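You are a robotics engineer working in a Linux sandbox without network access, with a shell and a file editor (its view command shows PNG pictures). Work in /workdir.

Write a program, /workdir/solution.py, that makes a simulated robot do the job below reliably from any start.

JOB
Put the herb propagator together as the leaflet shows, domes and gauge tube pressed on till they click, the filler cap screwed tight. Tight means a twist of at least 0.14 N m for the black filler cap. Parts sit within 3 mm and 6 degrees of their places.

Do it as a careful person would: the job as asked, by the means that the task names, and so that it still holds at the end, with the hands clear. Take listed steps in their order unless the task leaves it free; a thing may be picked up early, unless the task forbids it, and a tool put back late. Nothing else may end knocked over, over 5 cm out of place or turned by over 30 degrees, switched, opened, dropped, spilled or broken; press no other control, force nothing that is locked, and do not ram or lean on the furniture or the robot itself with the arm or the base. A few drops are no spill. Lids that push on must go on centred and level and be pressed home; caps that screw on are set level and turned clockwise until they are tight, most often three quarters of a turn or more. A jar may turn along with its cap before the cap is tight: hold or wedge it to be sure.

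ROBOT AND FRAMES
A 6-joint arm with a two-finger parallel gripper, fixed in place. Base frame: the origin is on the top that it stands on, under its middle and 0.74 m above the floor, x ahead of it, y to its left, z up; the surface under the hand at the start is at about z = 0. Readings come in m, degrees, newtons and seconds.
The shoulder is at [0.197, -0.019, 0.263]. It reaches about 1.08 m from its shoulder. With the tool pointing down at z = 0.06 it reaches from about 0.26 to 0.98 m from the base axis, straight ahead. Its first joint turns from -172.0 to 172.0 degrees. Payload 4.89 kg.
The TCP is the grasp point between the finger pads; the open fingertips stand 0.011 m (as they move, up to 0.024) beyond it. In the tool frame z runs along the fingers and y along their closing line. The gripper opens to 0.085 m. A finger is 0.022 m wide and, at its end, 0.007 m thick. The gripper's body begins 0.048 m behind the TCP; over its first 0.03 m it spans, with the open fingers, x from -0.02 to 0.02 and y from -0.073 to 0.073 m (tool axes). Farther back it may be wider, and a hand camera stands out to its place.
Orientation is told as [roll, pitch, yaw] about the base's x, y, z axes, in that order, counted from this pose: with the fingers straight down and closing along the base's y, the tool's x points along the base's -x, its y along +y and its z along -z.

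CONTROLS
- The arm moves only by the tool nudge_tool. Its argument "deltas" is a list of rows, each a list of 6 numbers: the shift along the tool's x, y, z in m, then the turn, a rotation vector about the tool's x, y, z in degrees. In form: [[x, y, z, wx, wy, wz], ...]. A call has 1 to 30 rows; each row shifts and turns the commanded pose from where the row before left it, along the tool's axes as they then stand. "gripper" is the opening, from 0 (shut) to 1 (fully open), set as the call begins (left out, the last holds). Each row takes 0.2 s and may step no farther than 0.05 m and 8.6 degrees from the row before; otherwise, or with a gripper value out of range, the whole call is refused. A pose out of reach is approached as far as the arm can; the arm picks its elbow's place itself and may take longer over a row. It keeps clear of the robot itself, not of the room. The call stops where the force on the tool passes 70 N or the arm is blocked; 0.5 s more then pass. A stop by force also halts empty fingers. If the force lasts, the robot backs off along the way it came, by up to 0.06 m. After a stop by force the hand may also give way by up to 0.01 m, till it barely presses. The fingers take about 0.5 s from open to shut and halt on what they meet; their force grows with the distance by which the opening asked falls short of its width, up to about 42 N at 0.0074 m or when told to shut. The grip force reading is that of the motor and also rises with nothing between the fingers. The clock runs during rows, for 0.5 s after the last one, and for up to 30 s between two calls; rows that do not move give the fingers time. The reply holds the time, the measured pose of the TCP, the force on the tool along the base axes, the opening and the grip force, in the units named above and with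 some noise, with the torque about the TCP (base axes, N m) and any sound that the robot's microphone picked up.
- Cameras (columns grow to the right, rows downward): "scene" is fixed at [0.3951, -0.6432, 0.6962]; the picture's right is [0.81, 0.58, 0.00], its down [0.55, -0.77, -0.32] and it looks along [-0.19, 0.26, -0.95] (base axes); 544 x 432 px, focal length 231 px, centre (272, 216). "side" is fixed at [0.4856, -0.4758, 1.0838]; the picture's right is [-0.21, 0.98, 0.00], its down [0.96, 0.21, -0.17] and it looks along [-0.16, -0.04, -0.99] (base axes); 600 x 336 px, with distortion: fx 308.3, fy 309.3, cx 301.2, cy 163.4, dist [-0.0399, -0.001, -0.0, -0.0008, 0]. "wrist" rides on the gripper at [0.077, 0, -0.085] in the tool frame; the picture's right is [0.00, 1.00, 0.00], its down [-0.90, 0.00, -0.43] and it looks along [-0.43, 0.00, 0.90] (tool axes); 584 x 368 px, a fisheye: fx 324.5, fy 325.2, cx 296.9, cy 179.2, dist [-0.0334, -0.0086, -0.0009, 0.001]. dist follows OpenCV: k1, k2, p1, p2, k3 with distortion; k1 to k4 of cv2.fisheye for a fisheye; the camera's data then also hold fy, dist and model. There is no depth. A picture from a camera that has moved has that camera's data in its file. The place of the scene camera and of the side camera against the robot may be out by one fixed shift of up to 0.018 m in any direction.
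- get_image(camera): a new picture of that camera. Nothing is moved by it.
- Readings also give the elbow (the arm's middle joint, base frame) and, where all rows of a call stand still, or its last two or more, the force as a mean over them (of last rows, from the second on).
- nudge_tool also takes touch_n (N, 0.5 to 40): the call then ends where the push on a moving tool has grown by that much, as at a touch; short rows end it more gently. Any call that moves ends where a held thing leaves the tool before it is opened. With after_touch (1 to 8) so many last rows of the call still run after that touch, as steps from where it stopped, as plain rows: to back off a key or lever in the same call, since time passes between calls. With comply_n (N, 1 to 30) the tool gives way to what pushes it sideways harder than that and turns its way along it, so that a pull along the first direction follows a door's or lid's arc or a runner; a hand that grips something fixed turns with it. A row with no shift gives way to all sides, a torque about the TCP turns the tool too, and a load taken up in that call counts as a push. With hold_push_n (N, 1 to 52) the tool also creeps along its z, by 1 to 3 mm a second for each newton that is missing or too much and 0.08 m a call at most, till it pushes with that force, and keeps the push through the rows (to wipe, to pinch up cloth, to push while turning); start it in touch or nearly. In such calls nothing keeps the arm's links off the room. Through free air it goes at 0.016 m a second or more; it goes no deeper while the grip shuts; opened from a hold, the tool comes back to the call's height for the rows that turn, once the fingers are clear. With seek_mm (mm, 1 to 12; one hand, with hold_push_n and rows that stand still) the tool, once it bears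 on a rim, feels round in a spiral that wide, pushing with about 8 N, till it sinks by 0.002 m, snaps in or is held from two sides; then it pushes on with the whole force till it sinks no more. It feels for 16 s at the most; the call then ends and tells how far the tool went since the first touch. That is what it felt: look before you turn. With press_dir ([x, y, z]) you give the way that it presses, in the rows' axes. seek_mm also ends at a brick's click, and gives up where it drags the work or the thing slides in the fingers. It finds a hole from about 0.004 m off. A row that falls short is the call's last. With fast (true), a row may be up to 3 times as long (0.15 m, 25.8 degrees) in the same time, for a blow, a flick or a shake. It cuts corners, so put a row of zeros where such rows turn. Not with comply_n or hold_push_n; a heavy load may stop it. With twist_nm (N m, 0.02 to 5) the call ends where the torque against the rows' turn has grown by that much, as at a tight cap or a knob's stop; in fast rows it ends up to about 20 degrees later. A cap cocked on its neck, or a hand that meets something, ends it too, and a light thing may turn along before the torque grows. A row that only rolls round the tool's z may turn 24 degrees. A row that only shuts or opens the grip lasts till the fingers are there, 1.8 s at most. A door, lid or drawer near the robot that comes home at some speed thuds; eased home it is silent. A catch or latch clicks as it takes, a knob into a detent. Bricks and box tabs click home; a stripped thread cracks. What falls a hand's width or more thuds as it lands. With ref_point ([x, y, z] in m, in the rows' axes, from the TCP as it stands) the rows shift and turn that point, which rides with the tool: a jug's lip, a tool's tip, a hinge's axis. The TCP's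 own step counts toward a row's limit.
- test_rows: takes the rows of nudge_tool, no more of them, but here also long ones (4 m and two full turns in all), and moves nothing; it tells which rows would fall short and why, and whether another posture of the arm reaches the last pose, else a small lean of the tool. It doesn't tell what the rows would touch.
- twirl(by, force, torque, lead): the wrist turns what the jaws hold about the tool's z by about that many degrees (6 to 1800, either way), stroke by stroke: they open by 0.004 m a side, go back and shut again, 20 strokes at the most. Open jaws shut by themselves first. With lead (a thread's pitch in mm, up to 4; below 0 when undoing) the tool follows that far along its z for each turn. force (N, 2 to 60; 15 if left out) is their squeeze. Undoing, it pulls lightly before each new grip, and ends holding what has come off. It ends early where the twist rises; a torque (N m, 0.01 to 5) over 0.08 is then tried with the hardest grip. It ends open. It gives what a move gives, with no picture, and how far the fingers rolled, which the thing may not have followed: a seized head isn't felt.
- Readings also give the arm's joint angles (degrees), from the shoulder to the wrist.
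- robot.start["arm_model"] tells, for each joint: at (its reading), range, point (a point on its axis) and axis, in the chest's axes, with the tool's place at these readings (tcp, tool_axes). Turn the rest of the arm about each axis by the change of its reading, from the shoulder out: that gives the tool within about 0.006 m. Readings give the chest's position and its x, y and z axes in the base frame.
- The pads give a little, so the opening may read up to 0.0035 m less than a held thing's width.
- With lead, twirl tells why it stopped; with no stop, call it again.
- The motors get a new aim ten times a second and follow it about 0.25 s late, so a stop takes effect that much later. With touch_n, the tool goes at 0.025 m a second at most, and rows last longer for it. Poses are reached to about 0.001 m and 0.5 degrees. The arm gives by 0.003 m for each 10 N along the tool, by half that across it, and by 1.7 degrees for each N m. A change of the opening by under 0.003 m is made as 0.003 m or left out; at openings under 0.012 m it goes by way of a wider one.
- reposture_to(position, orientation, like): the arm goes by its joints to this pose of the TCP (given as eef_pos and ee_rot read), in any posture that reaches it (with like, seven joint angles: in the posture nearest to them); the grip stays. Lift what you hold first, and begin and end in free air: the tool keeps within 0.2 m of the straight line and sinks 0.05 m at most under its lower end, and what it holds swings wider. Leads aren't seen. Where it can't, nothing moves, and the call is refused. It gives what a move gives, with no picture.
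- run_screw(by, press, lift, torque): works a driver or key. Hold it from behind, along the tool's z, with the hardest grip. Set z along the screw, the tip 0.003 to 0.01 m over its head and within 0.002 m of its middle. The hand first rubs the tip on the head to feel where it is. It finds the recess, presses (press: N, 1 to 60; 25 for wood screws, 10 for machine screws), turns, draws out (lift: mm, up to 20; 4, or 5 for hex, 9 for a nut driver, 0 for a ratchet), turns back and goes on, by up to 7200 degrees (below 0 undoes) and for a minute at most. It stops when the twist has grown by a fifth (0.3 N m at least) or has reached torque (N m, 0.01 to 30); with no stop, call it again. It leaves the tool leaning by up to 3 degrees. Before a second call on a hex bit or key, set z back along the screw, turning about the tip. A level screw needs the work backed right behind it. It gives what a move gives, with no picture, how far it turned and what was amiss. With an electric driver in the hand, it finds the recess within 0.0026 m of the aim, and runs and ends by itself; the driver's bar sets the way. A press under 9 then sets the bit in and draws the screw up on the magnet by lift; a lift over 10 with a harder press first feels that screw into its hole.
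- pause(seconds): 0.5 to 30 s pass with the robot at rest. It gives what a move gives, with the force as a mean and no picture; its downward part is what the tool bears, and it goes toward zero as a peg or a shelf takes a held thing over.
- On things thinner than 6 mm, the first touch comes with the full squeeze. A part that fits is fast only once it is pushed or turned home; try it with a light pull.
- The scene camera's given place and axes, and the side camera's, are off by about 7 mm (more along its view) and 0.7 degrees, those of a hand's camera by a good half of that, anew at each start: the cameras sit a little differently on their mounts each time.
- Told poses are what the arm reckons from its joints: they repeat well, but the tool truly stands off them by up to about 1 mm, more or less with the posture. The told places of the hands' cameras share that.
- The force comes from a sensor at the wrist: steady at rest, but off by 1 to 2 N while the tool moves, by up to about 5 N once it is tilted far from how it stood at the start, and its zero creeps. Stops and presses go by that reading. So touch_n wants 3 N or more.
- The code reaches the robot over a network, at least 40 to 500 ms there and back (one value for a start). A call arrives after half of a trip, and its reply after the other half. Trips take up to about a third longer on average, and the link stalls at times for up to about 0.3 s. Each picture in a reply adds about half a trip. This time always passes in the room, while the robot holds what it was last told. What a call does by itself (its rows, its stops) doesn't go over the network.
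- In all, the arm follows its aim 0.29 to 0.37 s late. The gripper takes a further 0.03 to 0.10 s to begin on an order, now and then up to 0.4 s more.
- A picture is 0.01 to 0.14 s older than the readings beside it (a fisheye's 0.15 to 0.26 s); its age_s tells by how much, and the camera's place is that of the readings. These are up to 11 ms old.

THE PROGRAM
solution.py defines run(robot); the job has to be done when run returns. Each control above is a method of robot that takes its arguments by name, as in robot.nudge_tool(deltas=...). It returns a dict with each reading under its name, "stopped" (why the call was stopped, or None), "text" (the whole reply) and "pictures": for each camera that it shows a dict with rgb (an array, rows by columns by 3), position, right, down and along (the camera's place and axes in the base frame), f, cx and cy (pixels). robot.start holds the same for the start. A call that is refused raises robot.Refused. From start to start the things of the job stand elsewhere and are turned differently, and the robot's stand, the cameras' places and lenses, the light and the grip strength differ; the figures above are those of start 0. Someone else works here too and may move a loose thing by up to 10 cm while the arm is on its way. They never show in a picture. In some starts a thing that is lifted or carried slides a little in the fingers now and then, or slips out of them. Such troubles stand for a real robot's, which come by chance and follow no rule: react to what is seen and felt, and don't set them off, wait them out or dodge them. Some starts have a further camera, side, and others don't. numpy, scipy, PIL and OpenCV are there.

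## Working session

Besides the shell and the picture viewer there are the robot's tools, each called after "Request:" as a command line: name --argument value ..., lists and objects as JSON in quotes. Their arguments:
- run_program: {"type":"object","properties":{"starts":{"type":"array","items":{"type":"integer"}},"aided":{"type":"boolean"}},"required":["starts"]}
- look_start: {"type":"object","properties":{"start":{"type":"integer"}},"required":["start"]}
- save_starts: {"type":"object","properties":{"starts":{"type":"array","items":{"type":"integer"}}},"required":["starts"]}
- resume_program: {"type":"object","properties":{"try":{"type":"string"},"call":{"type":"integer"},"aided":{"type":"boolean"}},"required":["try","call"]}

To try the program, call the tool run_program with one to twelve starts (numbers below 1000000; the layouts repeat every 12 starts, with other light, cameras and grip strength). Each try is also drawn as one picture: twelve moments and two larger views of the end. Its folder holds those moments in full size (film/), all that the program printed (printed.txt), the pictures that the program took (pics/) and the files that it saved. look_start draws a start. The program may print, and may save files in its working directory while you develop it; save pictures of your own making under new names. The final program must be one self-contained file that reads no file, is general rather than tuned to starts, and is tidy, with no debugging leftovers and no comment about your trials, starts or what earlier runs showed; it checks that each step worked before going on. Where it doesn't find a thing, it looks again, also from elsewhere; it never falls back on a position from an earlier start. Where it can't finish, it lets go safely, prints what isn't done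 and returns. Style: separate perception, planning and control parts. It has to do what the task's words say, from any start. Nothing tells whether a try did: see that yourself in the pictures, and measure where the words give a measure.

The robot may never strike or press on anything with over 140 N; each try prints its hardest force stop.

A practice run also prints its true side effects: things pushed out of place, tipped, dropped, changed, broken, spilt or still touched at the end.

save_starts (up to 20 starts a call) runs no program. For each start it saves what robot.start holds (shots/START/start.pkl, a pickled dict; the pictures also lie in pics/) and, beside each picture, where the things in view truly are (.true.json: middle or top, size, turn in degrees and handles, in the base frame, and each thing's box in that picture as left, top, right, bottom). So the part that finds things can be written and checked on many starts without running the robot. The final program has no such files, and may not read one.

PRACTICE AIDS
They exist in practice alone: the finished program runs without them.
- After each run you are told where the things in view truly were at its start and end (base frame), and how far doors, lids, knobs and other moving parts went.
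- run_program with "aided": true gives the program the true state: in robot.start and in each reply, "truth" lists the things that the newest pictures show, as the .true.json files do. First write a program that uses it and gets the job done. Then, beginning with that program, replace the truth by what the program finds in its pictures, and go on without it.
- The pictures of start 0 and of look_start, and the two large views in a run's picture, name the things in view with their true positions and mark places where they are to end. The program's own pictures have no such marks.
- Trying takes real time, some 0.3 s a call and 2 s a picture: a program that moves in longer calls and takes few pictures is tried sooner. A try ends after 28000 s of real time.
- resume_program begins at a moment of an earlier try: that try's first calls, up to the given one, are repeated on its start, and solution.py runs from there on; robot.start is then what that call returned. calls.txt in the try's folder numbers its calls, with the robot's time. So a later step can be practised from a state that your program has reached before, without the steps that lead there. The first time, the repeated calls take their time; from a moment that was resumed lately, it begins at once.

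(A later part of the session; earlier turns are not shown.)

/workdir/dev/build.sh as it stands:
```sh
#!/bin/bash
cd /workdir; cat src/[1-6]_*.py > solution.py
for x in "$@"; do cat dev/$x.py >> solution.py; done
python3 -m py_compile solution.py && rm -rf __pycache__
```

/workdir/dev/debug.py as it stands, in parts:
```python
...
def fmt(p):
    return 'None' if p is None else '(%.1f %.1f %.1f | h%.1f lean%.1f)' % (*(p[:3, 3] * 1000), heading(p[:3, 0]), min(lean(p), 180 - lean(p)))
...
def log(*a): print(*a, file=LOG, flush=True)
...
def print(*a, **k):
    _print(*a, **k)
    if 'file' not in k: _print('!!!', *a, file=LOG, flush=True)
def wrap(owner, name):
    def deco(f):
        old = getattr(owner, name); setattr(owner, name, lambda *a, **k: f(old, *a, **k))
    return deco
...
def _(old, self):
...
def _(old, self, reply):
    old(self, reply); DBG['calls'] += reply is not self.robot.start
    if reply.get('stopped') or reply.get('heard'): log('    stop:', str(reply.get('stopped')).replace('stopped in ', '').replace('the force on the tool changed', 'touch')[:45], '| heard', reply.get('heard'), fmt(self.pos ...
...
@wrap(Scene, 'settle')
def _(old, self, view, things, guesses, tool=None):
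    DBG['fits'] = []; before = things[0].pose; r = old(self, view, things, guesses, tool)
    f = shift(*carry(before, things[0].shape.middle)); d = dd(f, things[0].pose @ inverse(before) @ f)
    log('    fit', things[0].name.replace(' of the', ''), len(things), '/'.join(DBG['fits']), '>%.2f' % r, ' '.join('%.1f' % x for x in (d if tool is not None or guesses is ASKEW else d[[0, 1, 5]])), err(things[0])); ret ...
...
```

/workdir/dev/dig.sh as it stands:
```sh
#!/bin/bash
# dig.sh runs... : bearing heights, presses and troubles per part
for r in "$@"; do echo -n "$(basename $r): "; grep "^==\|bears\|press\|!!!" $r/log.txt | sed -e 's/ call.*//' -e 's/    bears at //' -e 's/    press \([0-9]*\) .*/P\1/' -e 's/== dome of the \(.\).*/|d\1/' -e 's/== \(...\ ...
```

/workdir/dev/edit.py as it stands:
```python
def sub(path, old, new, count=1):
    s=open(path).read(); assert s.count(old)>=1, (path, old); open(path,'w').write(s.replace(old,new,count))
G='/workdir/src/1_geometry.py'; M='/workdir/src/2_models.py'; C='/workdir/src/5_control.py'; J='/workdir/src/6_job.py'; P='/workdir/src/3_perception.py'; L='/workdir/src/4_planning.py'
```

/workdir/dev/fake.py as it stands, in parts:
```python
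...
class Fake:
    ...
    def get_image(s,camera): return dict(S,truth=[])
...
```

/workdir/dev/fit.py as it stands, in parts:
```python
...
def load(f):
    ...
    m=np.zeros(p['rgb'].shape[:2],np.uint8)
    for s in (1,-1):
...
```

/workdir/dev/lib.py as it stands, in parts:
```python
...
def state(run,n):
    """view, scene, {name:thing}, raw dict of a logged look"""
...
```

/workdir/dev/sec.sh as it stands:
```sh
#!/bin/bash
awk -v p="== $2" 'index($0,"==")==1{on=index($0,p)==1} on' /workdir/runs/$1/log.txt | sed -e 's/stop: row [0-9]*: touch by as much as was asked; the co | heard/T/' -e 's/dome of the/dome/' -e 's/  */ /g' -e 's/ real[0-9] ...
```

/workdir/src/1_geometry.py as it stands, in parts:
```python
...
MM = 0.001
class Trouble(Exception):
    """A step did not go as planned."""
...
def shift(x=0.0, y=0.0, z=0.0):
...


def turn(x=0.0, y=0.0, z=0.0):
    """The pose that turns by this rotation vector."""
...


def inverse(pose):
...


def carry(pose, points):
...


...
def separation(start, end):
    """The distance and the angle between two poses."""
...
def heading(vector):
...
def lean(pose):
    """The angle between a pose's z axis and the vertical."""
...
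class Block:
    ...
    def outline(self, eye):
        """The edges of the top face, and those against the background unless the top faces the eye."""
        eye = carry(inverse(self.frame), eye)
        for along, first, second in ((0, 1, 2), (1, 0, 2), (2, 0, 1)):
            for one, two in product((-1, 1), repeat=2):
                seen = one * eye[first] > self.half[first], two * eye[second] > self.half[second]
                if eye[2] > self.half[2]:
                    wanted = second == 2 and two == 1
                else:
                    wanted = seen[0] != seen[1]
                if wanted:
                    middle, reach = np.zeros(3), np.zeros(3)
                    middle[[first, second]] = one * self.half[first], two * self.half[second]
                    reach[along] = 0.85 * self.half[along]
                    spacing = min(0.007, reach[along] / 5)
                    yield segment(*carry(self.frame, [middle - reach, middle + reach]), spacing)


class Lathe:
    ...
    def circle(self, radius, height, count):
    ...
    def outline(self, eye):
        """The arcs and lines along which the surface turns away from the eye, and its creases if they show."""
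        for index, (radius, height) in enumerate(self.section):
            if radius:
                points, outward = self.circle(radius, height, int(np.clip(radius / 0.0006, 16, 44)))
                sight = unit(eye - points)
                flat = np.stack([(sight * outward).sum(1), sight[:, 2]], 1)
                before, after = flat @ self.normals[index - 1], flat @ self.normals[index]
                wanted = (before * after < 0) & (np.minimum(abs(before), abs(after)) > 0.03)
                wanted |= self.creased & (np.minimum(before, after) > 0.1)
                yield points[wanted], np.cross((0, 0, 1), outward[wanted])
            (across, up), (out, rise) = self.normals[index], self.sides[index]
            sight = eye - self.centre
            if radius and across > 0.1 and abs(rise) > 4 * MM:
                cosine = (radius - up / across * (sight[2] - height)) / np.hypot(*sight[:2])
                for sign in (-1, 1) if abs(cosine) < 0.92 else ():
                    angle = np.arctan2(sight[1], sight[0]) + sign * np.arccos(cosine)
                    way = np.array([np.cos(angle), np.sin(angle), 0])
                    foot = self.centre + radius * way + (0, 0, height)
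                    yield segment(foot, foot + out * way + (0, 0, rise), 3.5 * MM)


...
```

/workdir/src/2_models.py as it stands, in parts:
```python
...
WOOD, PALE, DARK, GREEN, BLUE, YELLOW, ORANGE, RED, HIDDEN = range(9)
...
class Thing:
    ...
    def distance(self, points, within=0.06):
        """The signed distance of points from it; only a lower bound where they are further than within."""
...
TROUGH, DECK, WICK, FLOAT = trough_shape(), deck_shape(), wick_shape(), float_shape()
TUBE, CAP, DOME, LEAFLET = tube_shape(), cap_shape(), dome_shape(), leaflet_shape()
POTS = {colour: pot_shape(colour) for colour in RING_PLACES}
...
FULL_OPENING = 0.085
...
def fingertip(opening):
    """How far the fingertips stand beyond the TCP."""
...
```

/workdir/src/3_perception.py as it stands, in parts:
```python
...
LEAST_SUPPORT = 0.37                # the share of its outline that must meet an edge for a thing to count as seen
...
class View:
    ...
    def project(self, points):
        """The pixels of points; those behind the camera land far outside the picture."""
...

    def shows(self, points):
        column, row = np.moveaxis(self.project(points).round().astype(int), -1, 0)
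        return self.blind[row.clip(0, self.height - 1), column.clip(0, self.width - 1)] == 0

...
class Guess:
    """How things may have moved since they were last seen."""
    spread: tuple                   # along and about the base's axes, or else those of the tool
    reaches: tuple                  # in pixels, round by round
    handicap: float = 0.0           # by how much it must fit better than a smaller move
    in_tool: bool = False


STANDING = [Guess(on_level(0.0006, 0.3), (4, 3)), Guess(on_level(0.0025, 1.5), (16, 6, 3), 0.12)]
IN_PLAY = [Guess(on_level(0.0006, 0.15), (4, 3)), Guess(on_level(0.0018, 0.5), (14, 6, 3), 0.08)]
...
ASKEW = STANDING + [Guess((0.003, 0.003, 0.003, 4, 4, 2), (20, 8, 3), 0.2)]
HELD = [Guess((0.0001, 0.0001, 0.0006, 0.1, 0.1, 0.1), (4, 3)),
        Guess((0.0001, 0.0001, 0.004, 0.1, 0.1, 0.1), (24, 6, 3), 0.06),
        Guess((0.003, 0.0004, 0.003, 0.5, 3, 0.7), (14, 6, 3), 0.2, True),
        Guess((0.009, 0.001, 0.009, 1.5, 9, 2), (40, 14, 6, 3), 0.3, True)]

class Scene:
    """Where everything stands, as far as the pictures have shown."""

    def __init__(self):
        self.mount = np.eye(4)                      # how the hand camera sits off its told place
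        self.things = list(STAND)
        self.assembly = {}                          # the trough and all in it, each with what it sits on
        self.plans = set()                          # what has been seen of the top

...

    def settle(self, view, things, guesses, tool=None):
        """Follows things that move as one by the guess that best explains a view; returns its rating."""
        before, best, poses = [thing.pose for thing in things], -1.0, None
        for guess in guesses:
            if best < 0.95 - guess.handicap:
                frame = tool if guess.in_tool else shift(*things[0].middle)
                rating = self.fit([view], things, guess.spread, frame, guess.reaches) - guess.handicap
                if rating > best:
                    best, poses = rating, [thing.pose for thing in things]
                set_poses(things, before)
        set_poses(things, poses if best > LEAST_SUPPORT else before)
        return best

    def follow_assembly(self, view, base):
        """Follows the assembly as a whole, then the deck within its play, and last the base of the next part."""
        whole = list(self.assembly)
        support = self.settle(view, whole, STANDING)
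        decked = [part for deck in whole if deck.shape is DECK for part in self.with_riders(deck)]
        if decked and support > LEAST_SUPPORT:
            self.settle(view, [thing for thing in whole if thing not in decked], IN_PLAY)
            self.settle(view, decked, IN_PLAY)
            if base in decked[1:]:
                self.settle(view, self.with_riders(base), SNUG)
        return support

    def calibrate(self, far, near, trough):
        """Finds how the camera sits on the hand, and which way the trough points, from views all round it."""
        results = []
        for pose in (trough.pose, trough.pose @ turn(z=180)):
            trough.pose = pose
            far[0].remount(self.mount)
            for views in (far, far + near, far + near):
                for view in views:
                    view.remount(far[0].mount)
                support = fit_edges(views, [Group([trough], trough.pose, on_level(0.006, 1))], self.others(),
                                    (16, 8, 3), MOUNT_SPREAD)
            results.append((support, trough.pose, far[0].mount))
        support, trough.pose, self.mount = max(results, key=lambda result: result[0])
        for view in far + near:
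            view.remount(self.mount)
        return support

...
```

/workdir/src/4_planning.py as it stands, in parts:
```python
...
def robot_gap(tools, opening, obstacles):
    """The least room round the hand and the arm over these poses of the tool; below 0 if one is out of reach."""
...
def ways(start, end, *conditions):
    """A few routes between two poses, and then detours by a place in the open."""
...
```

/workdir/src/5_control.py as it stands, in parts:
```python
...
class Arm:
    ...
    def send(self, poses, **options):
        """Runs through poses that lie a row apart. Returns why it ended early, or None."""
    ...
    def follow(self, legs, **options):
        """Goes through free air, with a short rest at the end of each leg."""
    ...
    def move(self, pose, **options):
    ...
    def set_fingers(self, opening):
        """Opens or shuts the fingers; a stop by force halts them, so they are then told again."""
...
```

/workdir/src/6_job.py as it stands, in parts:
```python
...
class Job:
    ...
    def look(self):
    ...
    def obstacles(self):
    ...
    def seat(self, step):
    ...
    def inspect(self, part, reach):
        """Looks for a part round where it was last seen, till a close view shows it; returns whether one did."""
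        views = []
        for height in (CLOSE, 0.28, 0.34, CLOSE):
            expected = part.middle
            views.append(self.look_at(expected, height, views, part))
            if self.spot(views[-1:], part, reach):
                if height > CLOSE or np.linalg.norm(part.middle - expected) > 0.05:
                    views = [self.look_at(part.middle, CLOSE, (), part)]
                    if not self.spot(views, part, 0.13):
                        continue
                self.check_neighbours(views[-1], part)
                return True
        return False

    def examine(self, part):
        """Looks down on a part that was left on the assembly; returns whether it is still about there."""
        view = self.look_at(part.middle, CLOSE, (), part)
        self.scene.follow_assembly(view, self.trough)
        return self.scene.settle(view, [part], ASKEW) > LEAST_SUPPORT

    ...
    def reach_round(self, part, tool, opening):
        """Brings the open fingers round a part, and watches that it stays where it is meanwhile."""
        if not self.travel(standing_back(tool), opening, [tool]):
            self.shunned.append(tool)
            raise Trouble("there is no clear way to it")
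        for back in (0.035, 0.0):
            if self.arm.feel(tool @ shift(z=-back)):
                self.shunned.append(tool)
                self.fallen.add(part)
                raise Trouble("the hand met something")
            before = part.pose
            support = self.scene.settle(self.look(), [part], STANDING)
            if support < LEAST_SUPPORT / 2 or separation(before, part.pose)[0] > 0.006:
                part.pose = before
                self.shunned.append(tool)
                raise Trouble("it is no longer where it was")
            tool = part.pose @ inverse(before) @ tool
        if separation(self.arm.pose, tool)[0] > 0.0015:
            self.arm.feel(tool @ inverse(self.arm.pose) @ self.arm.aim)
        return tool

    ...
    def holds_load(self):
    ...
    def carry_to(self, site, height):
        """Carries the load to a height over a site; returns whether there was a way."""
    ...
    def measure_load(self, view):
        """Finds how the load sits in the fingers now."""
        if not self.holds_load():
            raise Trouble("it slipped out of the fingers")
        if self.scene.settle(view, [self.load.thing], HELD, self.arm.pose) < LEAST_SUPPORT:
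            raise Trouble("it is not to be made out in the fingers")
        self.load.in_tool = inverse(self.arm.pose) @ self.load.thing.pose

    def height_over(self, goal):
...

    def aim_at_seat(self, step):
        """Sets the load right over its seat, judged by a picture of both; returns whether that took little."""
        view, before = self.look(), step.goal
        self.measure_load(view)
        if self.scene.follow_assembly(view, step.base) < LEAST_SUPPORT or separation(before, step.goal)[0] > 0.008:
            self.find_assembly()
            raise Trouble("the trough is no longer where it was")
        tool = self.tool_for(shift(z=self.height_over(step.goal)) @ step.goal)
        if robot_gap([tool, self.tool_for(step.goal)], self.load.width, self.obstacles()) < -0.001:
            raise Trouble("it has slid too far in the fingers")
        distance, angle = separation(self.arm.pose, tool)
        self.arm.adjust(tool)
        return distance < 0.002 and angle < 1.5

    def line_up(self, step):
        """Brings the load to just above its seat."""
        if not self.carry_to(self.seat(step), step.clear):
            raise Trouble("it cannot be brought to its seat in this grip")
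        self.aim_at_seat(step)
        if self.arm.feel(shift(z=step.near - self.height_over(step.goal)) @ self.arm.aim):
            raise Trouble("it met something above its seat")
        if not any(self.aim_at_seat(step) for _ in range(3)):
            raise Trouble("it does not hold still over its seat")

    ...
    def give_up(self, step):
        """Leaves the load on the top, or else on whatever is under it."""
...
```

```bash
cd /workdir && python3 -c "
import pickle; d=pickle.load(open('runs/027_start43/v018.pkl','rb')); print(d['truth'][0])"; dev/sec.sh 027_start25 float | grep -v "^ T\|^ stop" | sed -n 8,20p; echo;  dev/sec.sh 027_start43 gauge | grep -v "^ T\|^ stop" | sed -n 4,40p | grep -v "fit trough\|fit pot"; echo; dev/sec.sh 027_start25 "dome of the blue" | grep -v "^ T\|^ stop\|bears" | tail -21 | head -16
```

```text
{'name': 'green herb trough', 'centre': [0.259, -0.523, 0.035], 'size': [0.35, 0.105, 0.07], 'yaw': 91.0, 'tilt': 0, 'foot_top_z': [0.0, 0.07]}
 fit float 1 0.88 >0.88 -0.0 -0.1 0.0 err[-1.2 0.2 -1.0] tilt0
 look 27 (249.6 -42.1 73.6 | h119.7 lean29.9) call 95 t163
 fit float 1 0.83 >0.83 0.2 -0.1 0.0 err[-1.0 0.2 -1.0] tilt0
 look 28 (249.6 -42.1 73.5 | h119.7 lean29.9) call 98 t167
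 fit float 1 0.00/0.00 >0.00 0.0 0.0 -0.0 err[-0.1 0.1 -1.0] tilt0
 width 6.0
 look 29 (441.2 -216.7 149.0 | h178.8 lean30.1) call 101 t171
 INHAND float moved(tool) [ 0.7 0.5 -1.3] tilt 0 vs 0 w6.0
 fit float 1 0.00/0.00/0.00/0.00 >0.00 0.0 0.0 0.0 0.0 -0.0 0.0 err[-0.1 -0.5 -1.5] tilt0
!!! float: it is not to be made out in the fingers
 look 30 (441.3 -216.7 149.7 | h178.8 lean30.1) call 105 t175
 INHAND float moved(tool) [ 0.4 0.5 -0.7] tilt 0 vs 0 w6.0
 fit float 1 0.00/0.00/0.00/0.00 >0.00 0.0 0.0 0.0 0.0 -0.0 0.0 err[-0.0 -0.5 -0.8] tilt0

 fit dome orange pot 1 0.89 >0.89 0.2 0.5 0.0 err[0.4 -0.5 0.0] tilt0
 grasp gauge tube 7 (534.7 -389.3 29.1 | h63.6 lean45.0) gap4.7
 look 37 (544.9 -366.5 53.3 | h63.8 lean45.1) call 196 t310
 fit gauge tube 1 0.36/0.55 >0.43 -0.7 -1.8 0.3 err[0.8 -1.7 -0.7] tilt90
 look 38 (533.6 -390.7 28.8 | h63.8 lean45.1) call 198 t313
 fit gauge tube 1 0.55/0.50 >0.55 -0.2 0.0 0.0 err[0.6 -1.7 -0.7] tilt90
 look 39 (533.6 -390.6 28.7 | h63.9 lean45.1) call 201 t316
 fit gauge tube 1 0.33/0.57 >0.45 -0.0 -1.1 -0.1 err[-0.8 -2.7 -0.7] tilt90
 width 24.9
 look 40 (271.0 -398.8 143.5 | h136.1 lean44.9) call 204 t322
 INHAND gauge tube moved(tool) [ 0.5 -0.3 -1.8] tilt 0 vs 0 w24.9
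 fit gauge tube 1 0.57/0.64/0.67/0.64 >0.58 0.0 0.0 1.2 -0.0 0.0 -0.0 err[-0.4 0.9 -0.4] tilt0
 look 41 (271.1 -398.5 114.1 | h136.1 lean44.9) call 206 t324
 INHAND gauge tube moved(tool) [ 1.4 -0.6 -2.9] tilt 3 vs 0 w24.3
 fit gauge tube 1 0.21/0.43/0.47/0.24 >0.37 0.0 0.0 0.0 0.0 0.0 0.0 err[-0.3 1.2 -1.8] tilt3
!!! gauge tube: it is not to be made out in the fingers
 look 42 (273.9 -395.4 142.8 | h151.3 lean45.0) call 210 t328
 INHAND gauge tube moved(tool) [ 0.5 -0.3 -2.7] tilt 3 vs 0 w24.3
 fit gauge tube 1 0.50/0.50/0.00/0.59 >0.50 0.0 -0.0 -0.1 0.0 0.0 0.0 err[-1.2 1.0 -2.4] tilt3
 look 43 (273.4 -395.1 116.1 | h151.2 lean45.0) call 212 t331
 INHAND gauge tube moved(tool) [ 0.9 0. -2. ] tilt 3 vs 0 w24.3
 fit gauge tube 1 0.50/0.50/0.54/0.40 >0.50 -0.0 -0.0 0.0 -0.0 -0.0 -0.0 err[-0.7 0.4 -2.1] tilt3
 bears at 7.4
 bears at 5.8
 press 20 {} [ 0.9 -0.3 -9.3] [-0.15, 6.46, 16.62]
 look 44 (322.9 -423.6 150.2 | h150.9 lean46.4) call 225 t354

 INHAND dome blue pot moved(tool) [-0. 0.2 5.9] tilt 0 vs 0 w13.3
 fit dome blue pot 1 0.41/0.66/0.77/0.80 >0.60 -0.0 0.0 -5.7 0.0 0.0 -0.0 err[-0.1 -0.1 0.2] tilt0
 fit trough 11 0.92 >0.92 0.2 -0.4 0.0 err[-0.9 -0.5 0.1] tilt0
 fit trough 4 0.95 >0.95 -0.1 0.0 -0.0 err[-1.0 -0.5 0.1] tilt0
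 fit pot deck 7 0.89 >0.89 0.1 -0.0 0.0 err[-0.4 -0.7 -0.2] tilt0
 fit blue pot 1 0.82 >0.82 -0.0 -0.1 0.0 err[-0.4 -0.6 -0.1] tilt0
 look 114 (495.8 -218.5 167.2 | h134.2 lean0.3) call 442 t752
 INHAND dome blue pot moved(tool) [ 0.1 -0.1 5.7] tilt 0 vs 0 w13.3
 fit dome blue pot 1 0.62/0.61/0.77/0.80 >0.62 -0.0 0.0 -0.2 0.0 0.0 0.0 err[0.1 0.0 -0.2] tilt0
 fit trough 11 0.92 >0.92 0.1 0.2 0.0 err[-0.8 -0.3 0.1] tilt0
 fit trough 4 0.95 >0.95 0.0 -0.1 -0.0 err[-0.8 -0.3 0.1] tilt0
 fit pot deck 7 0.90 >0.90 0.0 0.1 0.0 err[-0.2 -0.4 -0.2] tilt0
 fit blue pot 1 0.85 >0.85 0.0 0.1 0.0 err[-0.3 -0.3 -0.1] tilt0
 press 10 {'seek_mm': 4} [-4.5 1. -4.2] [0.1, 1.42, 7.39]
 press 20 {} [ 1.9 -0.3 -1.9] [5.32, 1.18, 17.87]
 look 115 (492.8 -218.9 232.5 | h134.7 lean1.3) call 496 t856
```

```bash
cd /workdir && cat dev/ov.py dev/crop.py; cat dev/lib.py | cut -c1-250 | head -50
```

```text
# ov.py run n[:name,...] ... -> dev/a.png montage with overlays
import sys; exec(open('/workdir/dev/lib.py').read())
run=sys.argv[1]; ims=[]
for a in sys.argv[2:]:
    n,_,names=a.partition(':'); v,sc,T,d=state(run,int(n))
    th=[t for t in sc.others() if names and any(k in t.name for k in names.split(','))]
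    im=overlay(v,th,sc.others(),sc=2 if len(sys.argv)<5 else 1)
    cv2.putText(im,n,(5,20),0,0.7,(0,0,255),2); ims.append(im)
per=1 if len(ims)<3 else 2
while len(ims)%per: ims.append(0*ims[0])
cv2.imwrite('/workdir/dev/a.png',np.vstack([np.hstack(ims[i:i+per]) for i in range(0,len(ims),per)]))
# crop.py run:n:name ... -> zoomed crops after a small refit
import sys; exec(open('/workdir/dev/lib.py').read())
tiles=[]
for a in sys.argv[1:]:
    r,n,name=a.split(':'); v,sc,T,d=state(r,int(n)); th=[t for t in sc.others() if name in t.name]; th=min(th,key=lambda t:np.linalg.norm(t.middle-d['tool'][:3,3]))
    im=overlay(v,[th],sc.others(),3); c=(v.project(th.middle)*3).astype(int); x=np.clip(c[0]-260,0,im.shape[1]-520); y=np.clip(c[1]-200,0,im.shape[0]-400)
    t=im[y:y+400,x:x+520].copy(); cv2.putText(t,a,(3,14),0,.5,(0,0,255),1); tiles.append(t)
per=min(3,len(tiles))
while len(tiles)%per: tiles.append(0*tiles[0])
cv2.imwrite('/workdir/dev/a.png',np.vstack([np.hstack(tiles[i:i+per]) for i in range(0,len(tiles),per)]))
import glob,pickle,json,os,time,sys
for _f in sorted(glob.glob('/workdir/src/[1-6]_*.py')): exec(compile(open(_f).read(),_f,'exec'))
np.set_printoptions(precision=4,suppress=True,linewidth=160)
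PAL=np.array([[150,190,220],[255,255,255],[30,30,30],[0,150,0],[255,60,0],[0,255,255],[0,110,255],[0,0,220],[90,90,90]],np.uint8)
def loadpic(f):
    p=json.load(open(f[:-4]+'.json')); p['rgb']=cv2.imread(f)[:,:,::-1].copy(); return p
def overlay(view,things,others=None,sc=2,blind=False):
    im=cv2.resize(view.picture['rgb'][:,:,::-1],None,fx=sc,fy=sc,interpolation=cv2.INTER_CUBIC)
    if blind:
        c,_=cv2.findContours(cv2.resize(view.blind,None,fx=sc,fy=sc),cv2.RETR_LIST,cv2.CHAIN_APPROX_SIMPLE); cv2.drawContours(im,c,-1,(255,255,0),1)
    for t in things:
        tr=Trace(view,t,things if others is None else others,2)
        for u in view.project(tr.points): cv2.circle(im,tuple((((u+0.5)*sc-0.5)*16).astype(int).tolist()),14,(255,0,255),-1,cv2.LINE_AA,4)
    return im
KINDS={'green herb trough':TROUGH,'cream pot deck':DECK,'felt wick bar':WICK,'red float':FLOAT,'clear gauge tube':TUBE,'black filler cap':CAP,'clear dome':DOME,'orange basil pot':POTS[ORANGE],'yellow thyme pot':POTS[YELLOW],'blue mint pot':POTS[BLUE]
def truth(s):
    T={(t['name'],tuple(np.round(t['centre'],2))):t for k in range(s%12,40,12) for f in glob.glob(f'/workdir/shots/{k}/pics/*.true.json') for t in json.load(open(f))['things']}
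    out=[]
    for t in T.values():
        if not any(o['name']==t['name'] and np.linalg.norm(np.subtract(o['centre'],t['centre']))<0.02 for o in out): out.append(t)
    return out
LEAF={0:(-.065,-.505,92),1:(.52,-.563,-180),2:(-.211,.619,91),3:(-.064,-.47,90),4:(.515,-.437,175),6:(.52,-.564,-180),7:(-.048,-.51,96),8:(-.082,-.678,132),9:(-.064,-.52,90),10:(-.025,-.465,89),11:(-.06,-.471,92)}
def LV(f,mount=np.eye(4)):
    d=pickle.load(open(f,'rb')); return View(d['pic'],mount,d['width'])
def miss(thing,s):
    if thing.pose is None: return None
    if thing.shape is LEAFLET:
        if s%12 not in LEAF: return 0
        return 1000*np.linalg.norm(carry(thing.pose,(-.094,0,0))[:2]-LEAF[s%12][:2])
    return 1000*min(np.linalg.norm(thing.middle[:2]-t['centre'][:2]) for t in truth(s) if KINDS.get(t['name']) is thing.shape)
SHAPES={'trough':TROUGH,'deck':DECK,'wick':WICK,'float':FLOAT,'tube':TUBE,'cap':CAP,'dome':DOME,'orange':POTS[ORANGE],'yellow':POTS[YELLOW],'blue':POTS[BLUE],'leaflet':LEAFLET,'stand':STAND[0].shape,'pole':STAND[1].shape,'wall':WALL}
def state(run,n):
    """view, scene, {name:thing}, raw dict of a logged look"""
    d=pickle.load(open(f'/workdir/runs/{run}/v{n:03d}.pkl','rb')); d['pic']['rgb']=cv2.imdecode(d['png'],1)[:,:,::-1].copy()
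    sc=Scene(); sc.mount=d['mount']; sc.things=[Thing(n,SHAPES[s],p) for n,s,p,a in d['things']]; T={t.name:t for t in sc.things}
    B={s.part.name:s.base.name for s in leaflet_steps(T['trough'])}; sc.assembly={t:T.get(B.get(t.name)) for t,x in zip(sc.things,d['things']) if x[3]}
    if d['load']: T[d['load'][0]].pose=d['tool']@d['load'][1]
    return View(d['pic'],d['mount'],d['width']),sc,T,d
def fmt(p): return 'None' if p is None else '(%.1f %.1f %.1f | h%.1f lean%.1f)' % (*(p[:3, 3] * 1000), heading(p[:3, 0]), min(lean(p), 180 - lean(p)))
def layout(l):
    P=pickle.load(open(f'/workdir/dev/lay{l}.pkl','rb')); sc=Scene(); tr=Thing('trough',TROUGH,P['trough']); steps=leaflet_steps(tr)
    sc.things+=[tr,Thing('leaflet',LEAFLET,P['leaflet']),Thing('wall',WALL,P['leaflet'])]+[s.part for s in steps]
    for s in steps: s.part.pose=P[s.part.name]
    return sc,steps
```

```bash
cd /workdir && python3 dev/crop.py 027_start43:37:gauge 027_start43:39:gauge 027_start43:41:gauge 027_start25:29:float 027_start43:18:wick 027_start25:114:"dome of the blue"
```

```text
(no output)
```

View /workdir/dev/a.png

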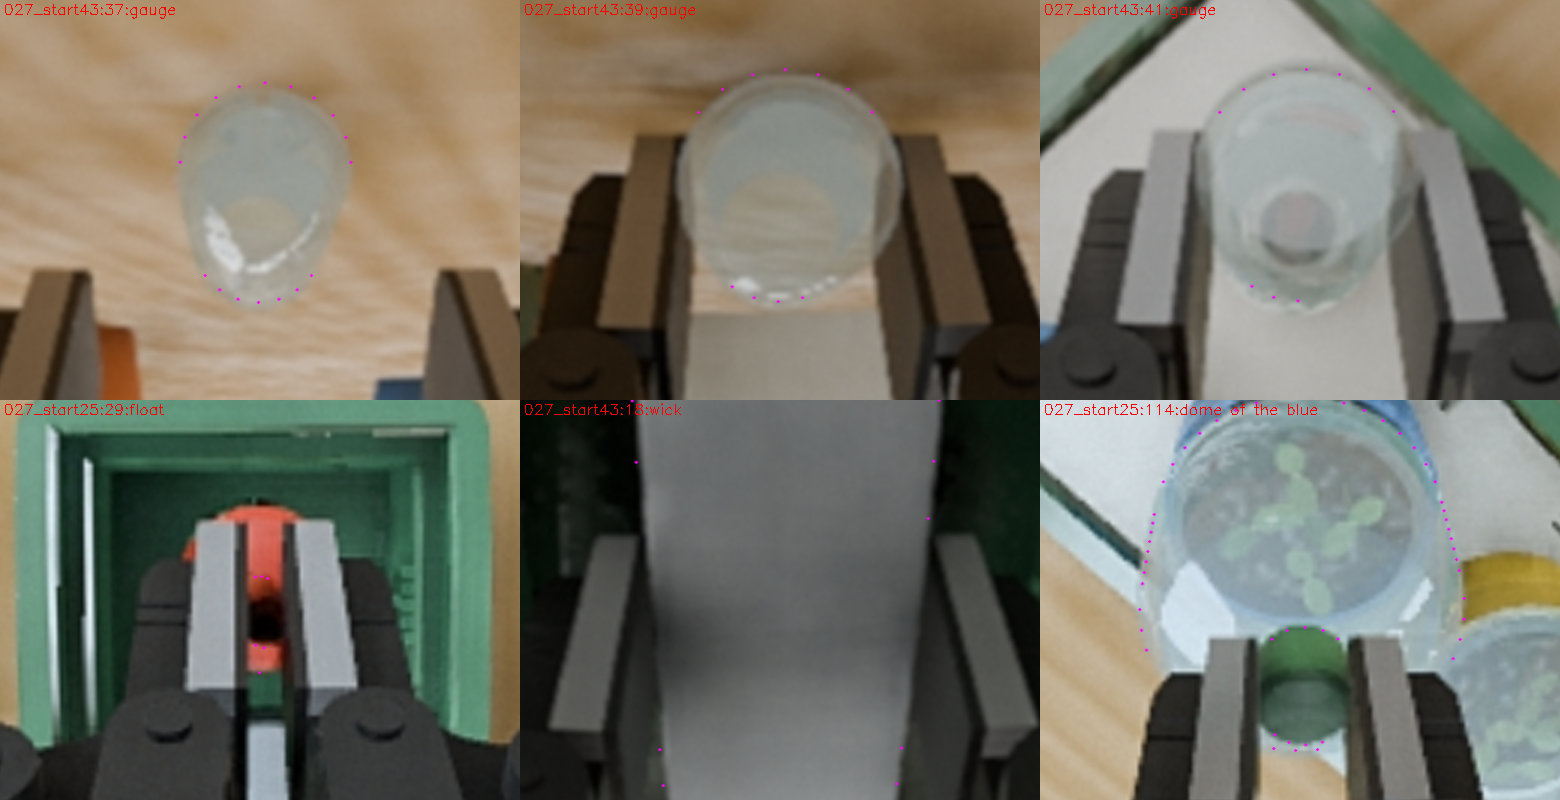

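```bash
cd /workdir && python3 dev/ov.py 027_start43 17:trough,wick 18:trough,wick 20:trough,wick && cp dev/a.png /tmp/b.png && python3 dev/ov.py 024_start42 36:trough,deck,gauge 37:trough,deck,gauge 38:trough,deck && python3 -c "
import cv2,numpy as np
a=cv2.imread('/tmp/b.png'); b=cv2.imread('/workdir/dev/a.png')
a=a[:a.shape[0]]; a[368:,584:]=b[:368,:584]; cv2.imwrite('/workdir/dev/a.png',a)"
```

```text
(no output)
```

View /workdir/dev/a.png

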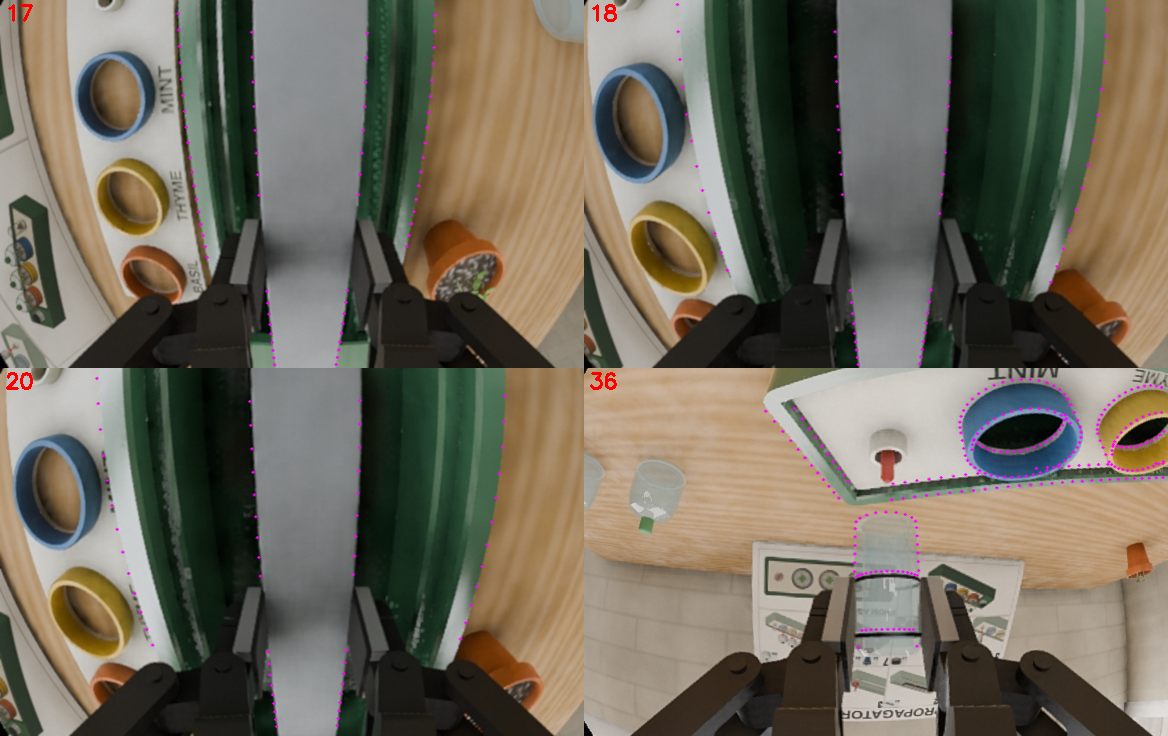

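```bash
cd /workdir && PYTHONPATH=dev python3 - <<'E'
from edit import *
# denser outlines close up
sub(G,'''        eye = carry(inverse(self.frame), eye)
        for along''','''        widest = np.clip(self.distance(eye) / 30, 0.0035, 0.007)
        eye = carry(inverse(self.frame), eye)
        for along''')
sub(G,'spacing = min(0.007, reach[along] / 5)','spacing = min(widest, reach[along] / 5)')
sub(G,'''        for index, (radius, height) in enumerate(self.section):
            if radius:
                points, outward = self.circle(radius, height, int(np.clip(radius / 0.0006, 16, 44)))
''','''        spacing = np.clip(np.linalg.norm(eye - self.centre) / 60, 0.0018, 0.0036)
        for index, (radius, height) in enumerate(self.section):
            if radius:
                points, outward = self.circle(radius, height, int(np.clip(2 * np.pi * radius / spacing, 16, 60)))
''')
sub(G,'foot + out * way + (0, 0, rise), 3.5 * MM)','foot + out * way + (0, 0, rise), spacing)')
# guesses
sub(P,'''    spread: tuple                   # along and about the base's axes, or else those of the tool
''','''    spread: tuple                   # along and about level axes
''')
sub(P,'''    in_tool: bool = False
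''','')
sub(P,'(16, 6, 3), 0.12)]','(16, 6, 3), 0.15)]')
s=open(P).read(); a=s.index('HELD = ['); b=s.index('class Scene')
open(P,'w').write(s[:a]+'''HELD = [Guess((0.0001, 0.0004, 0.0006, 0.25, 0.1, 0.3), (6, 3)),
        Guess((0.0001, 0.0004, 0.004, 0.25, 0.1, 0.3), (24, 6, 3), 0.08),
        Guess((0.002, 0.0005, 0.003, 0.5, 3, 0.7), (14, 6, 3), 0.24),
        Guess((0.009, 0.001, 0.009, 1.5, 9, 2), (40, 14, 6, 3), 0.33)]


'''+s[b:])
sub(P,'def settle(self, view, things, guesses, tool=None):','def settle(self, views, things, guesses, frame=None):')
sub(P,'''best explains a view; returns its rating."""
        before, best, poses = [thing.pose for thing in things], -1.0, None
''','''best explains the views; returns its rating."""
        before, best, poses = [thing.pose for thing in things], -1.0, None
        frame = shift(*things[0].middle) if frame is None else frame
''')
sub(P,'''                frame = tool if guess.in_tool else shift(*things[0].middle)
''','')
sub(P,'self.fit([view], things','self.fit(views, things')
s=open(P).read(); a=s.index('    def follow_assembly'); b=s.index('    def calibrate')
open(P,'w').write(s[:a]+s[a:b].replace('view,','views,')+s[b:])
sub(P,'''    def shows(self, points):''','''    def cover(self, thing):
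        """Leaves out what a thing hides in this picture, so that it does not matter where it goes later."""
        outline = self.project(carry(thing.pose, thing.shape.surface)).clip(-2000, 2000)
        cv2.fillConvexPoly(self.blind, cv2.convexHull(outline.round().astype(np.int32)), 1)

    def shows(self, points):''')
s=open(J).read()
s=s.replace('self.scene.settle(view,','self.scene.settle([view],').replace('self.scene.settle(self.look(),','self.scene.settle([self.look()],').replace('follow_assembly(view,','follow_assembly([view],')
open(J,'w').write(s)
sub(J,'''        """Finds how the load sits in the fingers now."""
        if not self.holds_load():
            raise Trouble("it slipped out of the fingers")
        if self.scene.settle([view], [self.load.thing], HELD, self.arm.pose) < LEAST_SUPPORT:
            raise Trouble("it is not to be made out in the fingers")
        self.load.in_tool = inverse(self.arm.pose) @ self.load.thing.pose
''','''        """Finds how the load sits in the fingers now, unless they hide it."""
        if not self.holds_load():
            raise Trouble("it slipped out of the fingers")
        between_fingers = shift(*self.arm.pose[:3, 3]) @ turn(z=heading(self.arm.pose[:3, 1]) - 90)
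        self.scene.settle([view], [self.load.thing], HELD, between_fingers)
        self.load.in_tool = inverse(self.arm.pose) @ self.load.thing.pose
        view.cover(self.load.thing)
''')
sub(J,'''    def aim_at_seat(self, step):
        """Sets the load right over its seat, judged by a picture of both; returns whether that took little."""
        view, before = self.look(), step.goal
        self.measure_load(view)
        if self.scene.follow_assembly([view], step.base) < LEAST_SUPPORT or separation(before, step.goal)[0] > 0.008:
''','''    def aim_at_seat(self, step, views):
        """Adds a view of the load and its seat, and sets the one over the other; returns whether that took little."""
        views.append(self.look())
        self.measure_load(views[-1])
        before, rating = step.goal, self.scene.follow_assembly(views[:1] + views[1:][-1:], step.base)
        if rating < LEAST_SUPPORT or separation(before, step.goal)[0] > 0.008:
''')
sub(J,'''        self.aim_at_seat(step)
''','''        views = []
        self.aim_at_seat(step, views)
''')
sub(J,'self.aim_at_seat(step) for _','self.aim_at_seat(step, views) for _')
sub('/workdir/dev/debug.py','''def _(old, self, view, things, guesses, tool=None):''','''def _(old, self, view, things, guesses, tool=None):''')
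E
dev/build.sh debug && cat > dev/t6.py <<'E'
# replay in-hand fits of logged runs with the current code: error against truth (relative to the post-grasp error)
exec(open('/workdir/dev/lib.py').read())
import re
KEY={TROUGH:'trough',DECK:'deck',WICK:'wick',FLOAT:'float',TUBE:'tube',CAP:'cap',DOME:'dome',POTS[ORANGE]:'orange',POTS[YELLOW]:'yellow',POTS[BLUE]:'blue'}
out={}
for run in sys.argv[1:]:
    prev=None
    for f in sorted(glob.glob(f'/workdir/runs/{run}/v*.pkl')):
        n=int(f[-7:-4]); d=pickle.load(open(f,'rb'))
        if not d['load']: prev=None; continue
        v,sc,T,d=state(run,n); th=T[d['load'][0]]; c=[t for t in d['truth'] if KEY[th.shape] in t['name']]
        if not c: continue
        t=min(c,key=lambda t:np.linalg.norm(th.middle-t['centre'])); R=d['tool'][:3,:3]
        if prev is None:
            sc.settle([v],[th],STANDING); prev=inverse(d['tool'])@th.pose; e0=(th.middle-t['centre'])@R; continue
        th.pose=d['tool']@prev; fits=[]; old=sc.fit
        def fit(*a):
            r=old(*a); fits.append('%.2f'%r); return r
        sc.fit=fit
        r=sc.settle([v],[th],HELD,shift(*d['tool'][:3,3])@turn(z=heading(d['tool'][:3,1])-90)); prev=inverse(d['tool'])@th.pose
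        e=(th.middle-t['centre'])*1000; e[2]+={FLOAT:1.0}.get(th.shape,0)
        out.setdefault(KEY[th.shape],[]).append((np.hypot(*e[:2]),abs(e[2]),r))
        if np.hypot(*e[:2])>1.9 or abs(e[2])>1.6 or r<.45: print(run,n,th.name,'/'.join(fits),e.round(1),t['tilt'],'%.1f'%lean(th.pose))
for k,a in out.items(): a=np.array(a); print(k,len(a),'xy %.2f z %.2f rating %.2f'%tuple(a.mean(0)))
E
time python3 dev/t6.py 027_start{25,36,39,41,43,44} 024_start{38,40,42,47}
```

```text
027_start25 22 wick bar 0.75/0.76 [ 0.3 -0.  -2.1] 1 0.2
027_start25 23 wick bar 0.81/0.83 [-0.  -0.1 -1.8] 1 0.2
027_start25 29 float 0.00/0.00/0.00/0.00 [-0.1 -0.5 -0.5] 0 0.1
027_start25 30 float 0.00/0.00/0.00/0.00 [-0.  -0.5  0.2] 0 0.1
027_start43 42 gauge tube 0.53/0.63/0.37/0.42 [-1.2  1.   2.9] 3 0.2
027_start43 43 gauge tube 0.58/0.63/0.70/0.35 [-0.7  0.3  3.2] 3 0.2
027_start43 73 blue pot 0.71/0.70/0.85 [ 0.4 -1.5 -1.7] 0 0.2
027_start44 48 filler cap 0.82/0.82 [ 1.4 -2.5  0.6] 0 0.4
027_start44 49 filler cap 0.87/0.87 [ 0.9 -2.  -0. ] 1 0.3
024_start38 65 yellow pot 0.75/0.77 [ 0.3 -0.6  1.6] 1 0.1
024_start38 66 yellow pot 0.78/0.78 [-0.4 -0.4  2.2] 1 0.1
024_start40 21 float 0.48/0.73/0.75 [0.6 0.3 2.1] 0 0.1
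024_start40 90 dome of the blue pot 0.40/0.41/0.56/0.61 [-0.1  0.1 -0.1] 1 0.5
024_start40 91 dome of the blue pot 0.38/0.32/0.66/0.74 [-1.1  0.4  1.2] 1 1.4
wick 24 xy 0.86 z 0.57 rating 0.90
float 22 xy 0.70 z 0.39 rating 0.71
deck 20 xy 0.70 z 0.25 rating 0.83
tube 22 xy 0.76 z 0.90 rating 0.76
cap 25 xy 0.94 z 0.45 rating 0.86
orange 20 xy 0.92 z 0.43 rating 0.77
yellow 20 xy 0.79 z 0.49 rating 0.76
blue 20 xy 0.92 z 0.48 rating 0.81
dome 62 xy 0.66 z 0.43 rating 0.68
real	0m35.917s
user	0m56.700s
sys	0m1.031s
```

```bash
cd /workdir && cat > dev/drop.py <<'E'

# ---- drop harness
ATTEMPTS = 7
DROP = {'job': None, 'done': set(), 'rng': None}
MODES = {0: 'lift', 1: 'seat', 2: 'mid'}
def drop_now(job, tilt):
    arm, rng = job.arm, DROP['rng']; part = job.load.thing
    if tilt:
        c = shift(*carry(arm.pose @ job.load.in_tool, part.shape.middle)); a = rng.uniform(0, 6.28)
        to = c @ turn(tilt * np.cos(a), tilt * np.sin(a)) @ inverse(c) @ arm.aim
        if robot_gap([to], job.load.width, job.obstacles()) > 0.003: arm.move(to)
    log('  DROP', part.name, 'tilt%.0f' % tilt, fmt(arm.pose @ job.load.in_tool), 'call', DBG['calls'])
    arm.send([arm.aim] * 4, gripper=min(1, (job.load.width + 0.012) / FULL_OPENING))
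    r = arm.robot.get_image(camera='scene'); DBG['calls'] += 1
    c = [t for t in r.get('truth', []) if KEY[part.shape] in t['name']]; here = carry(arm.pose @ job.load.in_tool, part.shape.middle)
    if c:
        t = min(c, key=lambda t: np.linalg.norm(here[:2] - t['centre'][:2])); log('!!! LANDED', part.name, 'off%.0f' % (1000 * np.linalg.norm(here[:2] - t['centre'][:2])), 'z%.0f' % (1000 * t['centre'][2]), 'tilt', t['tilt'])
    if arm.aim[2, 3] - fingertip(0) > (c and t['centre'][2] + t['size'][2] / 2 + .005 or 0): arm.set_fingers(0)
    raise Trouble('dropped')
@wrap(Job, 'line_up')
def _(old, self, step):
    name = step.part.name
    if DROP['rng'] is None:
        seed = int(abs(self.arm.robot.start['eef_pos'][0]) * 1e4); DROP['rng'] = np.random.default_rng(seed)
    if name in DROP['done'] or not any(k in name for k in DROP_PARTS): return old(self, step)
    DROP['done'].add(name); rng = DROP['rng']; mode = rng.choice(DROP_MODES); small = step.part.shape not in (WICK, DECK)
    log('  MODE', mode)
    if mode == 'seat':
        self.carry_to(self.seat(step), step.clear); self.aim_at_seat(step, [])
        self.arm.move(shift(z=rng.uniform(step.near, step.clear) - self.height_over(step.goal)) @ self.arm.aim); drop_now(self, 0)
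    hold = self.seat(step).hold(self.load.grip)
    legs = next(ways(self.arm.aim, shift(z=step.clear) @ hold[1], self.load.width, self.obstacles(), self.load)); poses = [*chain(*legs)]
    n = min(len(poses), len(legs[0]) + 1) if mode == 'lift' else rng.integers(len(legs[0]), len(poses) + 1)
    self.arm.follow([poses[:n]]); drop_now(self, rng.uniform(*DROP_TILT) if small else 0)
@wrap(Job, 'install')
def _(old, self, step):
    try: old(self, step)
    except Trouble as t:
        log('!!! FAILED', step.part.name); self.give_up(step)
        if step.part.shape is DECK: raise
E
cat > dev/d1.py <<'E'
DROP_PARTS, DROP_MODES, DROP_TILT = ('',), ('lift',), (0, 35)
E
cat > dev/d2.py <<'E'
DROP_PARTS, DROP_MODES, DROP_TILT = ('',), ('seat',), (0, 35)
E
sed -i "s/-e 's\/!!! \[^:\]\*: /-e 's\/!!! LANDED .* off\/<off\/' -e 's\/!!! FAILED.*\/FAILED\/' -e '\/dropped\/d' -e 's\/!!! [^:]*: /; s/cut -c1-700/cut -c1-1500/" dev/dig.sh; cat dev/dig.sh | tail -1 | cut -c1-600; dev/build.sh debug drop d1
```

```text
for r in "$@"; do echo -n "$(basename $r): "; grep "^==\|bears\|press\|!!!" $r/log.txt | sed -e 's/ call.*//' -e 's/    bears at //' -e 's/    press \([0-9]*\) .*/P\1/' -e 's/== dome of the \(.\).*/|d\1/' -e 's/== \(...\).*/|\1/' -e 's/!!! LANDED .* off/<off/' -e 's/!!! FAILED.*/FAILED/' -e '/dropped/d' -e 's/!!! [^:]*: \(.\{0,30\}\).*/[\1]/' -e 's/!!! The prop.*/OK/' -e '/P20/d' | tr '\n' ' ' | cut -c1-1500; echo; done
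```

Request:
run_program --starts '[9,10]' --aided true

```text
start 9: the program crashed; ended at 69 s after 37 calls; force stops 0; side effects: gr wick is still touched; picture: runs/028_start9/film.png
truly, at the start (base frame, m): green herb trough middle [0.285, -0.52, 0.035], turned 90.0 degrees; felt wick bar middle [0.048, -0.813, 0.009], turned -167.0 degrees; red float middle [0.173, -0.3, 0.034], turned -130.0 degrees; cream pot deck middle [0.163, -0.594, 0.01], turned 91.0 degrees; orange basil pot middle [0.425, -0.513, 0.033], turned 91.0 degrees; yellow thyme pot middle [0.44, -0.632, 0.033], turned -140.0 degrees; blue mint pot middle [0.288, -0.762, 0.033], turned -110.0 degrees; clear dome middle [0.424, -0.278, 0.031], turned 111.0 degrees; clear dome middle [0.143, -0.386, 0.031], turned -14.0 degrees; clear dome middle [0.403, -0.382, 0.031], turned -104.0 degrees; clear gauge tube middle [0.257, -0.06, 0.013], turned 94.0 degrees; black filler cap middle [0.303, -0.227, 0.008], turned 175.0 degrees
truly, at the end (base frame, m): green herb trough middle [0.285, -0.52, 0.035], turned 90.0 degrees; felt wick bar middle [0.048, -0.813, 0.009], turned -167.0 degrees; cream pot deck middle [0.163, -0.594, 0.01], turned 91.0 degrees; orange basil pot middle [0.425, -0.513, 0.033], turned 91.0 degrees; yellow thyme pot middle [0.44, -0.632, 0.033], turned -140.0 degrees; blue mint pot middle [0.288, -0.762, 0.033], turned -110.0 degrees; clear dome middle [0.424, -0.278, 0.031], turned 111.0 degrees; clear dome middle [0.143, -0.386, 0.031], turned -14.0 degrees; clear dome middle [0.403, -0.382, 0.031], turned -104.0 degrees; clear gauge tube middle [0.257, -0.06, 0.013], turned 94.0 degrees; black filler cap middle [0.303, -0.227, 0.008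], turned 175.0 degrees; herb propagator leaflet middle [-0.064, -0.52, 0.133], turned 90.0 degrees
Traceback (most recent call last):
  File "solution.py", line 1831, in run
    Job(robot).run()
    ~~~~~~~~~~~~~~^^
  File "solution.py", line 1822, in run
    self.install(left[0])
    ~~~~~~~~~~~~^^^^^^^^^
  File "solution.py", line 1848, in <lambda>
    old = getattr(owner, name); setattr(owner, name, lambda *a, **k: f(old, *a, **k))
                                                                     ~^^^^^^^^^^^^^^
  File "solution.py", line 1947, in _
    try: old(self, step)
         ~~~^^^^^^^^^^^^
  File "solution.py", line 1848, in <lambda>
    old = getattr(owner, name); setattr(owner, name, lambda *a, **k: f(old, *a, **k))
                                                                     ~^^^^^^^^^^^^^^
  File "solution.py", line 1905, in _
    log('==', step.part.name, 'call', DBG['calls']); old(self, step)
                                                     ~~~^^^^^^^^^^^^
  File "solution.py", line 1801, in install
    self.fit(step)
    ~~~~~~~~^^^^^^
  File "solution.py", line 1766, in fit
    self.line_up(step)
    ~~~~~~~~~~~~^^^^^^
  File "solution.py", line 1848, in <lambda>
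    old = getattr(owner, name); setattr(owner, name, lambda *a, **k: f(old, *a, **k))
                                                                     ~^^^^^^^^^^^^^^
  File "solution.py", line 1942, in _
    legs = next(ways(self.arm.aim, shift(z=step.clear) @ hold[1], self.load.width, self.obstacles(), self.load)); poses = [*chain(*legs)]
                                                         ~~~~^^^
TypeError: 'NoneType' object is not subscriptable

start 10: the program crashed; ended at 69 s after 37 calls; force stops 0; side effects: gr wick is still touched; picture: runs/028_start10/film.png
truly, at the start (base frame, m): green herb trough middle [0.385, -0.563, 0.035], turned 20.0 degrees; felt wick bar middle [0.154, -0.771, 0.009], turned 86.0 degrees; red float middle [0.242, -0.28, 0.034], turned -169.0 degrees; cream pot deck middle [0.143, -0.46, 0.01], turned 89.0 degrees; orange basil pot middle [0.282, -0.732, 0.033], turned 152.0 degrees; yellow thyme pot middle [0.32, -0.873, 0.033], turned 3.0 degrees; blue mint pot middle [0.41, -0.753, 0.033], turned -2.0 degrees; clear dome middle [0.199, -0.123, 0.031], turned -135.0 degrees; clear dome middle [0.437, -0.398, 0.031], turned -164.0 degrees; clear dome middle [0.413, -0.083, 0.031], turned 77.0 degrees; clear gauge tube middle [0.362, -0.288, 0.013], turned 179.0 degrees; black filler cap middle [0.288, -0.374, 0.008], turned -149.0 degrees; herb propagator leaflet middle [-0.025, -0.465, 0.133], turned 89.0 degrees
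truly, at the end (base frame, m): green herb trough middle [0.385, -0.563, 0.035], turned 20.0 degrees; felt wick bar middle [0.154, -0.771, 0.009], turned 86.0 degrees; red float middle [0.242, -0.28, 0.034], turned -169.0 degrees; cream pot deck middle [0.143, -0.46, 0.01], turned 89.0 degrees; orange basil pot middle [0.282, -0.732, 0.033], turned 152.0 degrees; yellow thyme pot middle [0.32, -0.873, 0.033], turned 3.0 degrees; blue mint pot middle [0.41, -0.753, 0.033], turned -2.0 degrees; clear dome middle [0.199, -0.123, 0.031], turned -135.0 degrees; clear dome middle [0.437, -0.398, 0.031], turned -164.0 degrees; clear dome middle [0.413, -0.083, 0.031], turned 77.0 degrees; clear gauge tube middle [0.362, -0.288, 0.013], turned 179.0 degrees; black filler cap middle [0.288, -0.374, 0.008], turned -149.0 degrees; herb propagator leaflet middle [-0.025, -0.465, 0.133], turned 89.0 degrees
Traceback (most recent call last):
  File "solution.py", line 1831, in run
    Job(robot).run()
    ~~~~~~~~~~~~~~^^
  File "solution.py", line 1822, in run
    self.install(left[0])
    ~~~~~~~~~~~~^^^^^^^^^
  File "solution.py", line 1848, in <lambda>
    old = getattr(owner, name); setattr(owner, name, lambda *a, **k: f(old, *a, **k))
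                                                                     ~^^^^^^^^^^^^^^
  File "solution.py", line 1947, in _
    try: old(self, step)
         ~~~^^^^^^^^^^^^
  File "solution.py", line 1848, in <lambda>
    old = getattr(owner, name); setattr(owner, name, lambda *a, **k: f(old, *a, **k))
                                                                     ~^^^^^^^^^^^^^^
  File "solution.py", line 1905, in _
    log('==', step.part.name, 'call', DBG['calls']); old(self, step)
                                                     ~~~^^^^^^^^^^^^
  File "solution.py", line 1801, in install
    self.fit(step)
    ~~~~~~~~^^^^^^
  File "solution.py", line 1766, in fit
    self.line_up(step)
    ~~~~~~~~~~~~^^^^^^
  File "solution.py", line 1848, in <lambda>
    old = getattr(owner, name); setattr(owner, name, lambda *a, **k: f(old, *a, **k))
                                                                     ~^^^^^^^^^^^^^^
  File "solution.py", line 1942, in _
    legs = next(ways(self.arm.aim, shift(z=step.clear) @ hold[1], self.load.width, self.obstacles(), self.load)); poses = [*chain(*legs)]
                                                         ~~~~^^^
TypeError: 'NoneType' object is not subscriptable
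```

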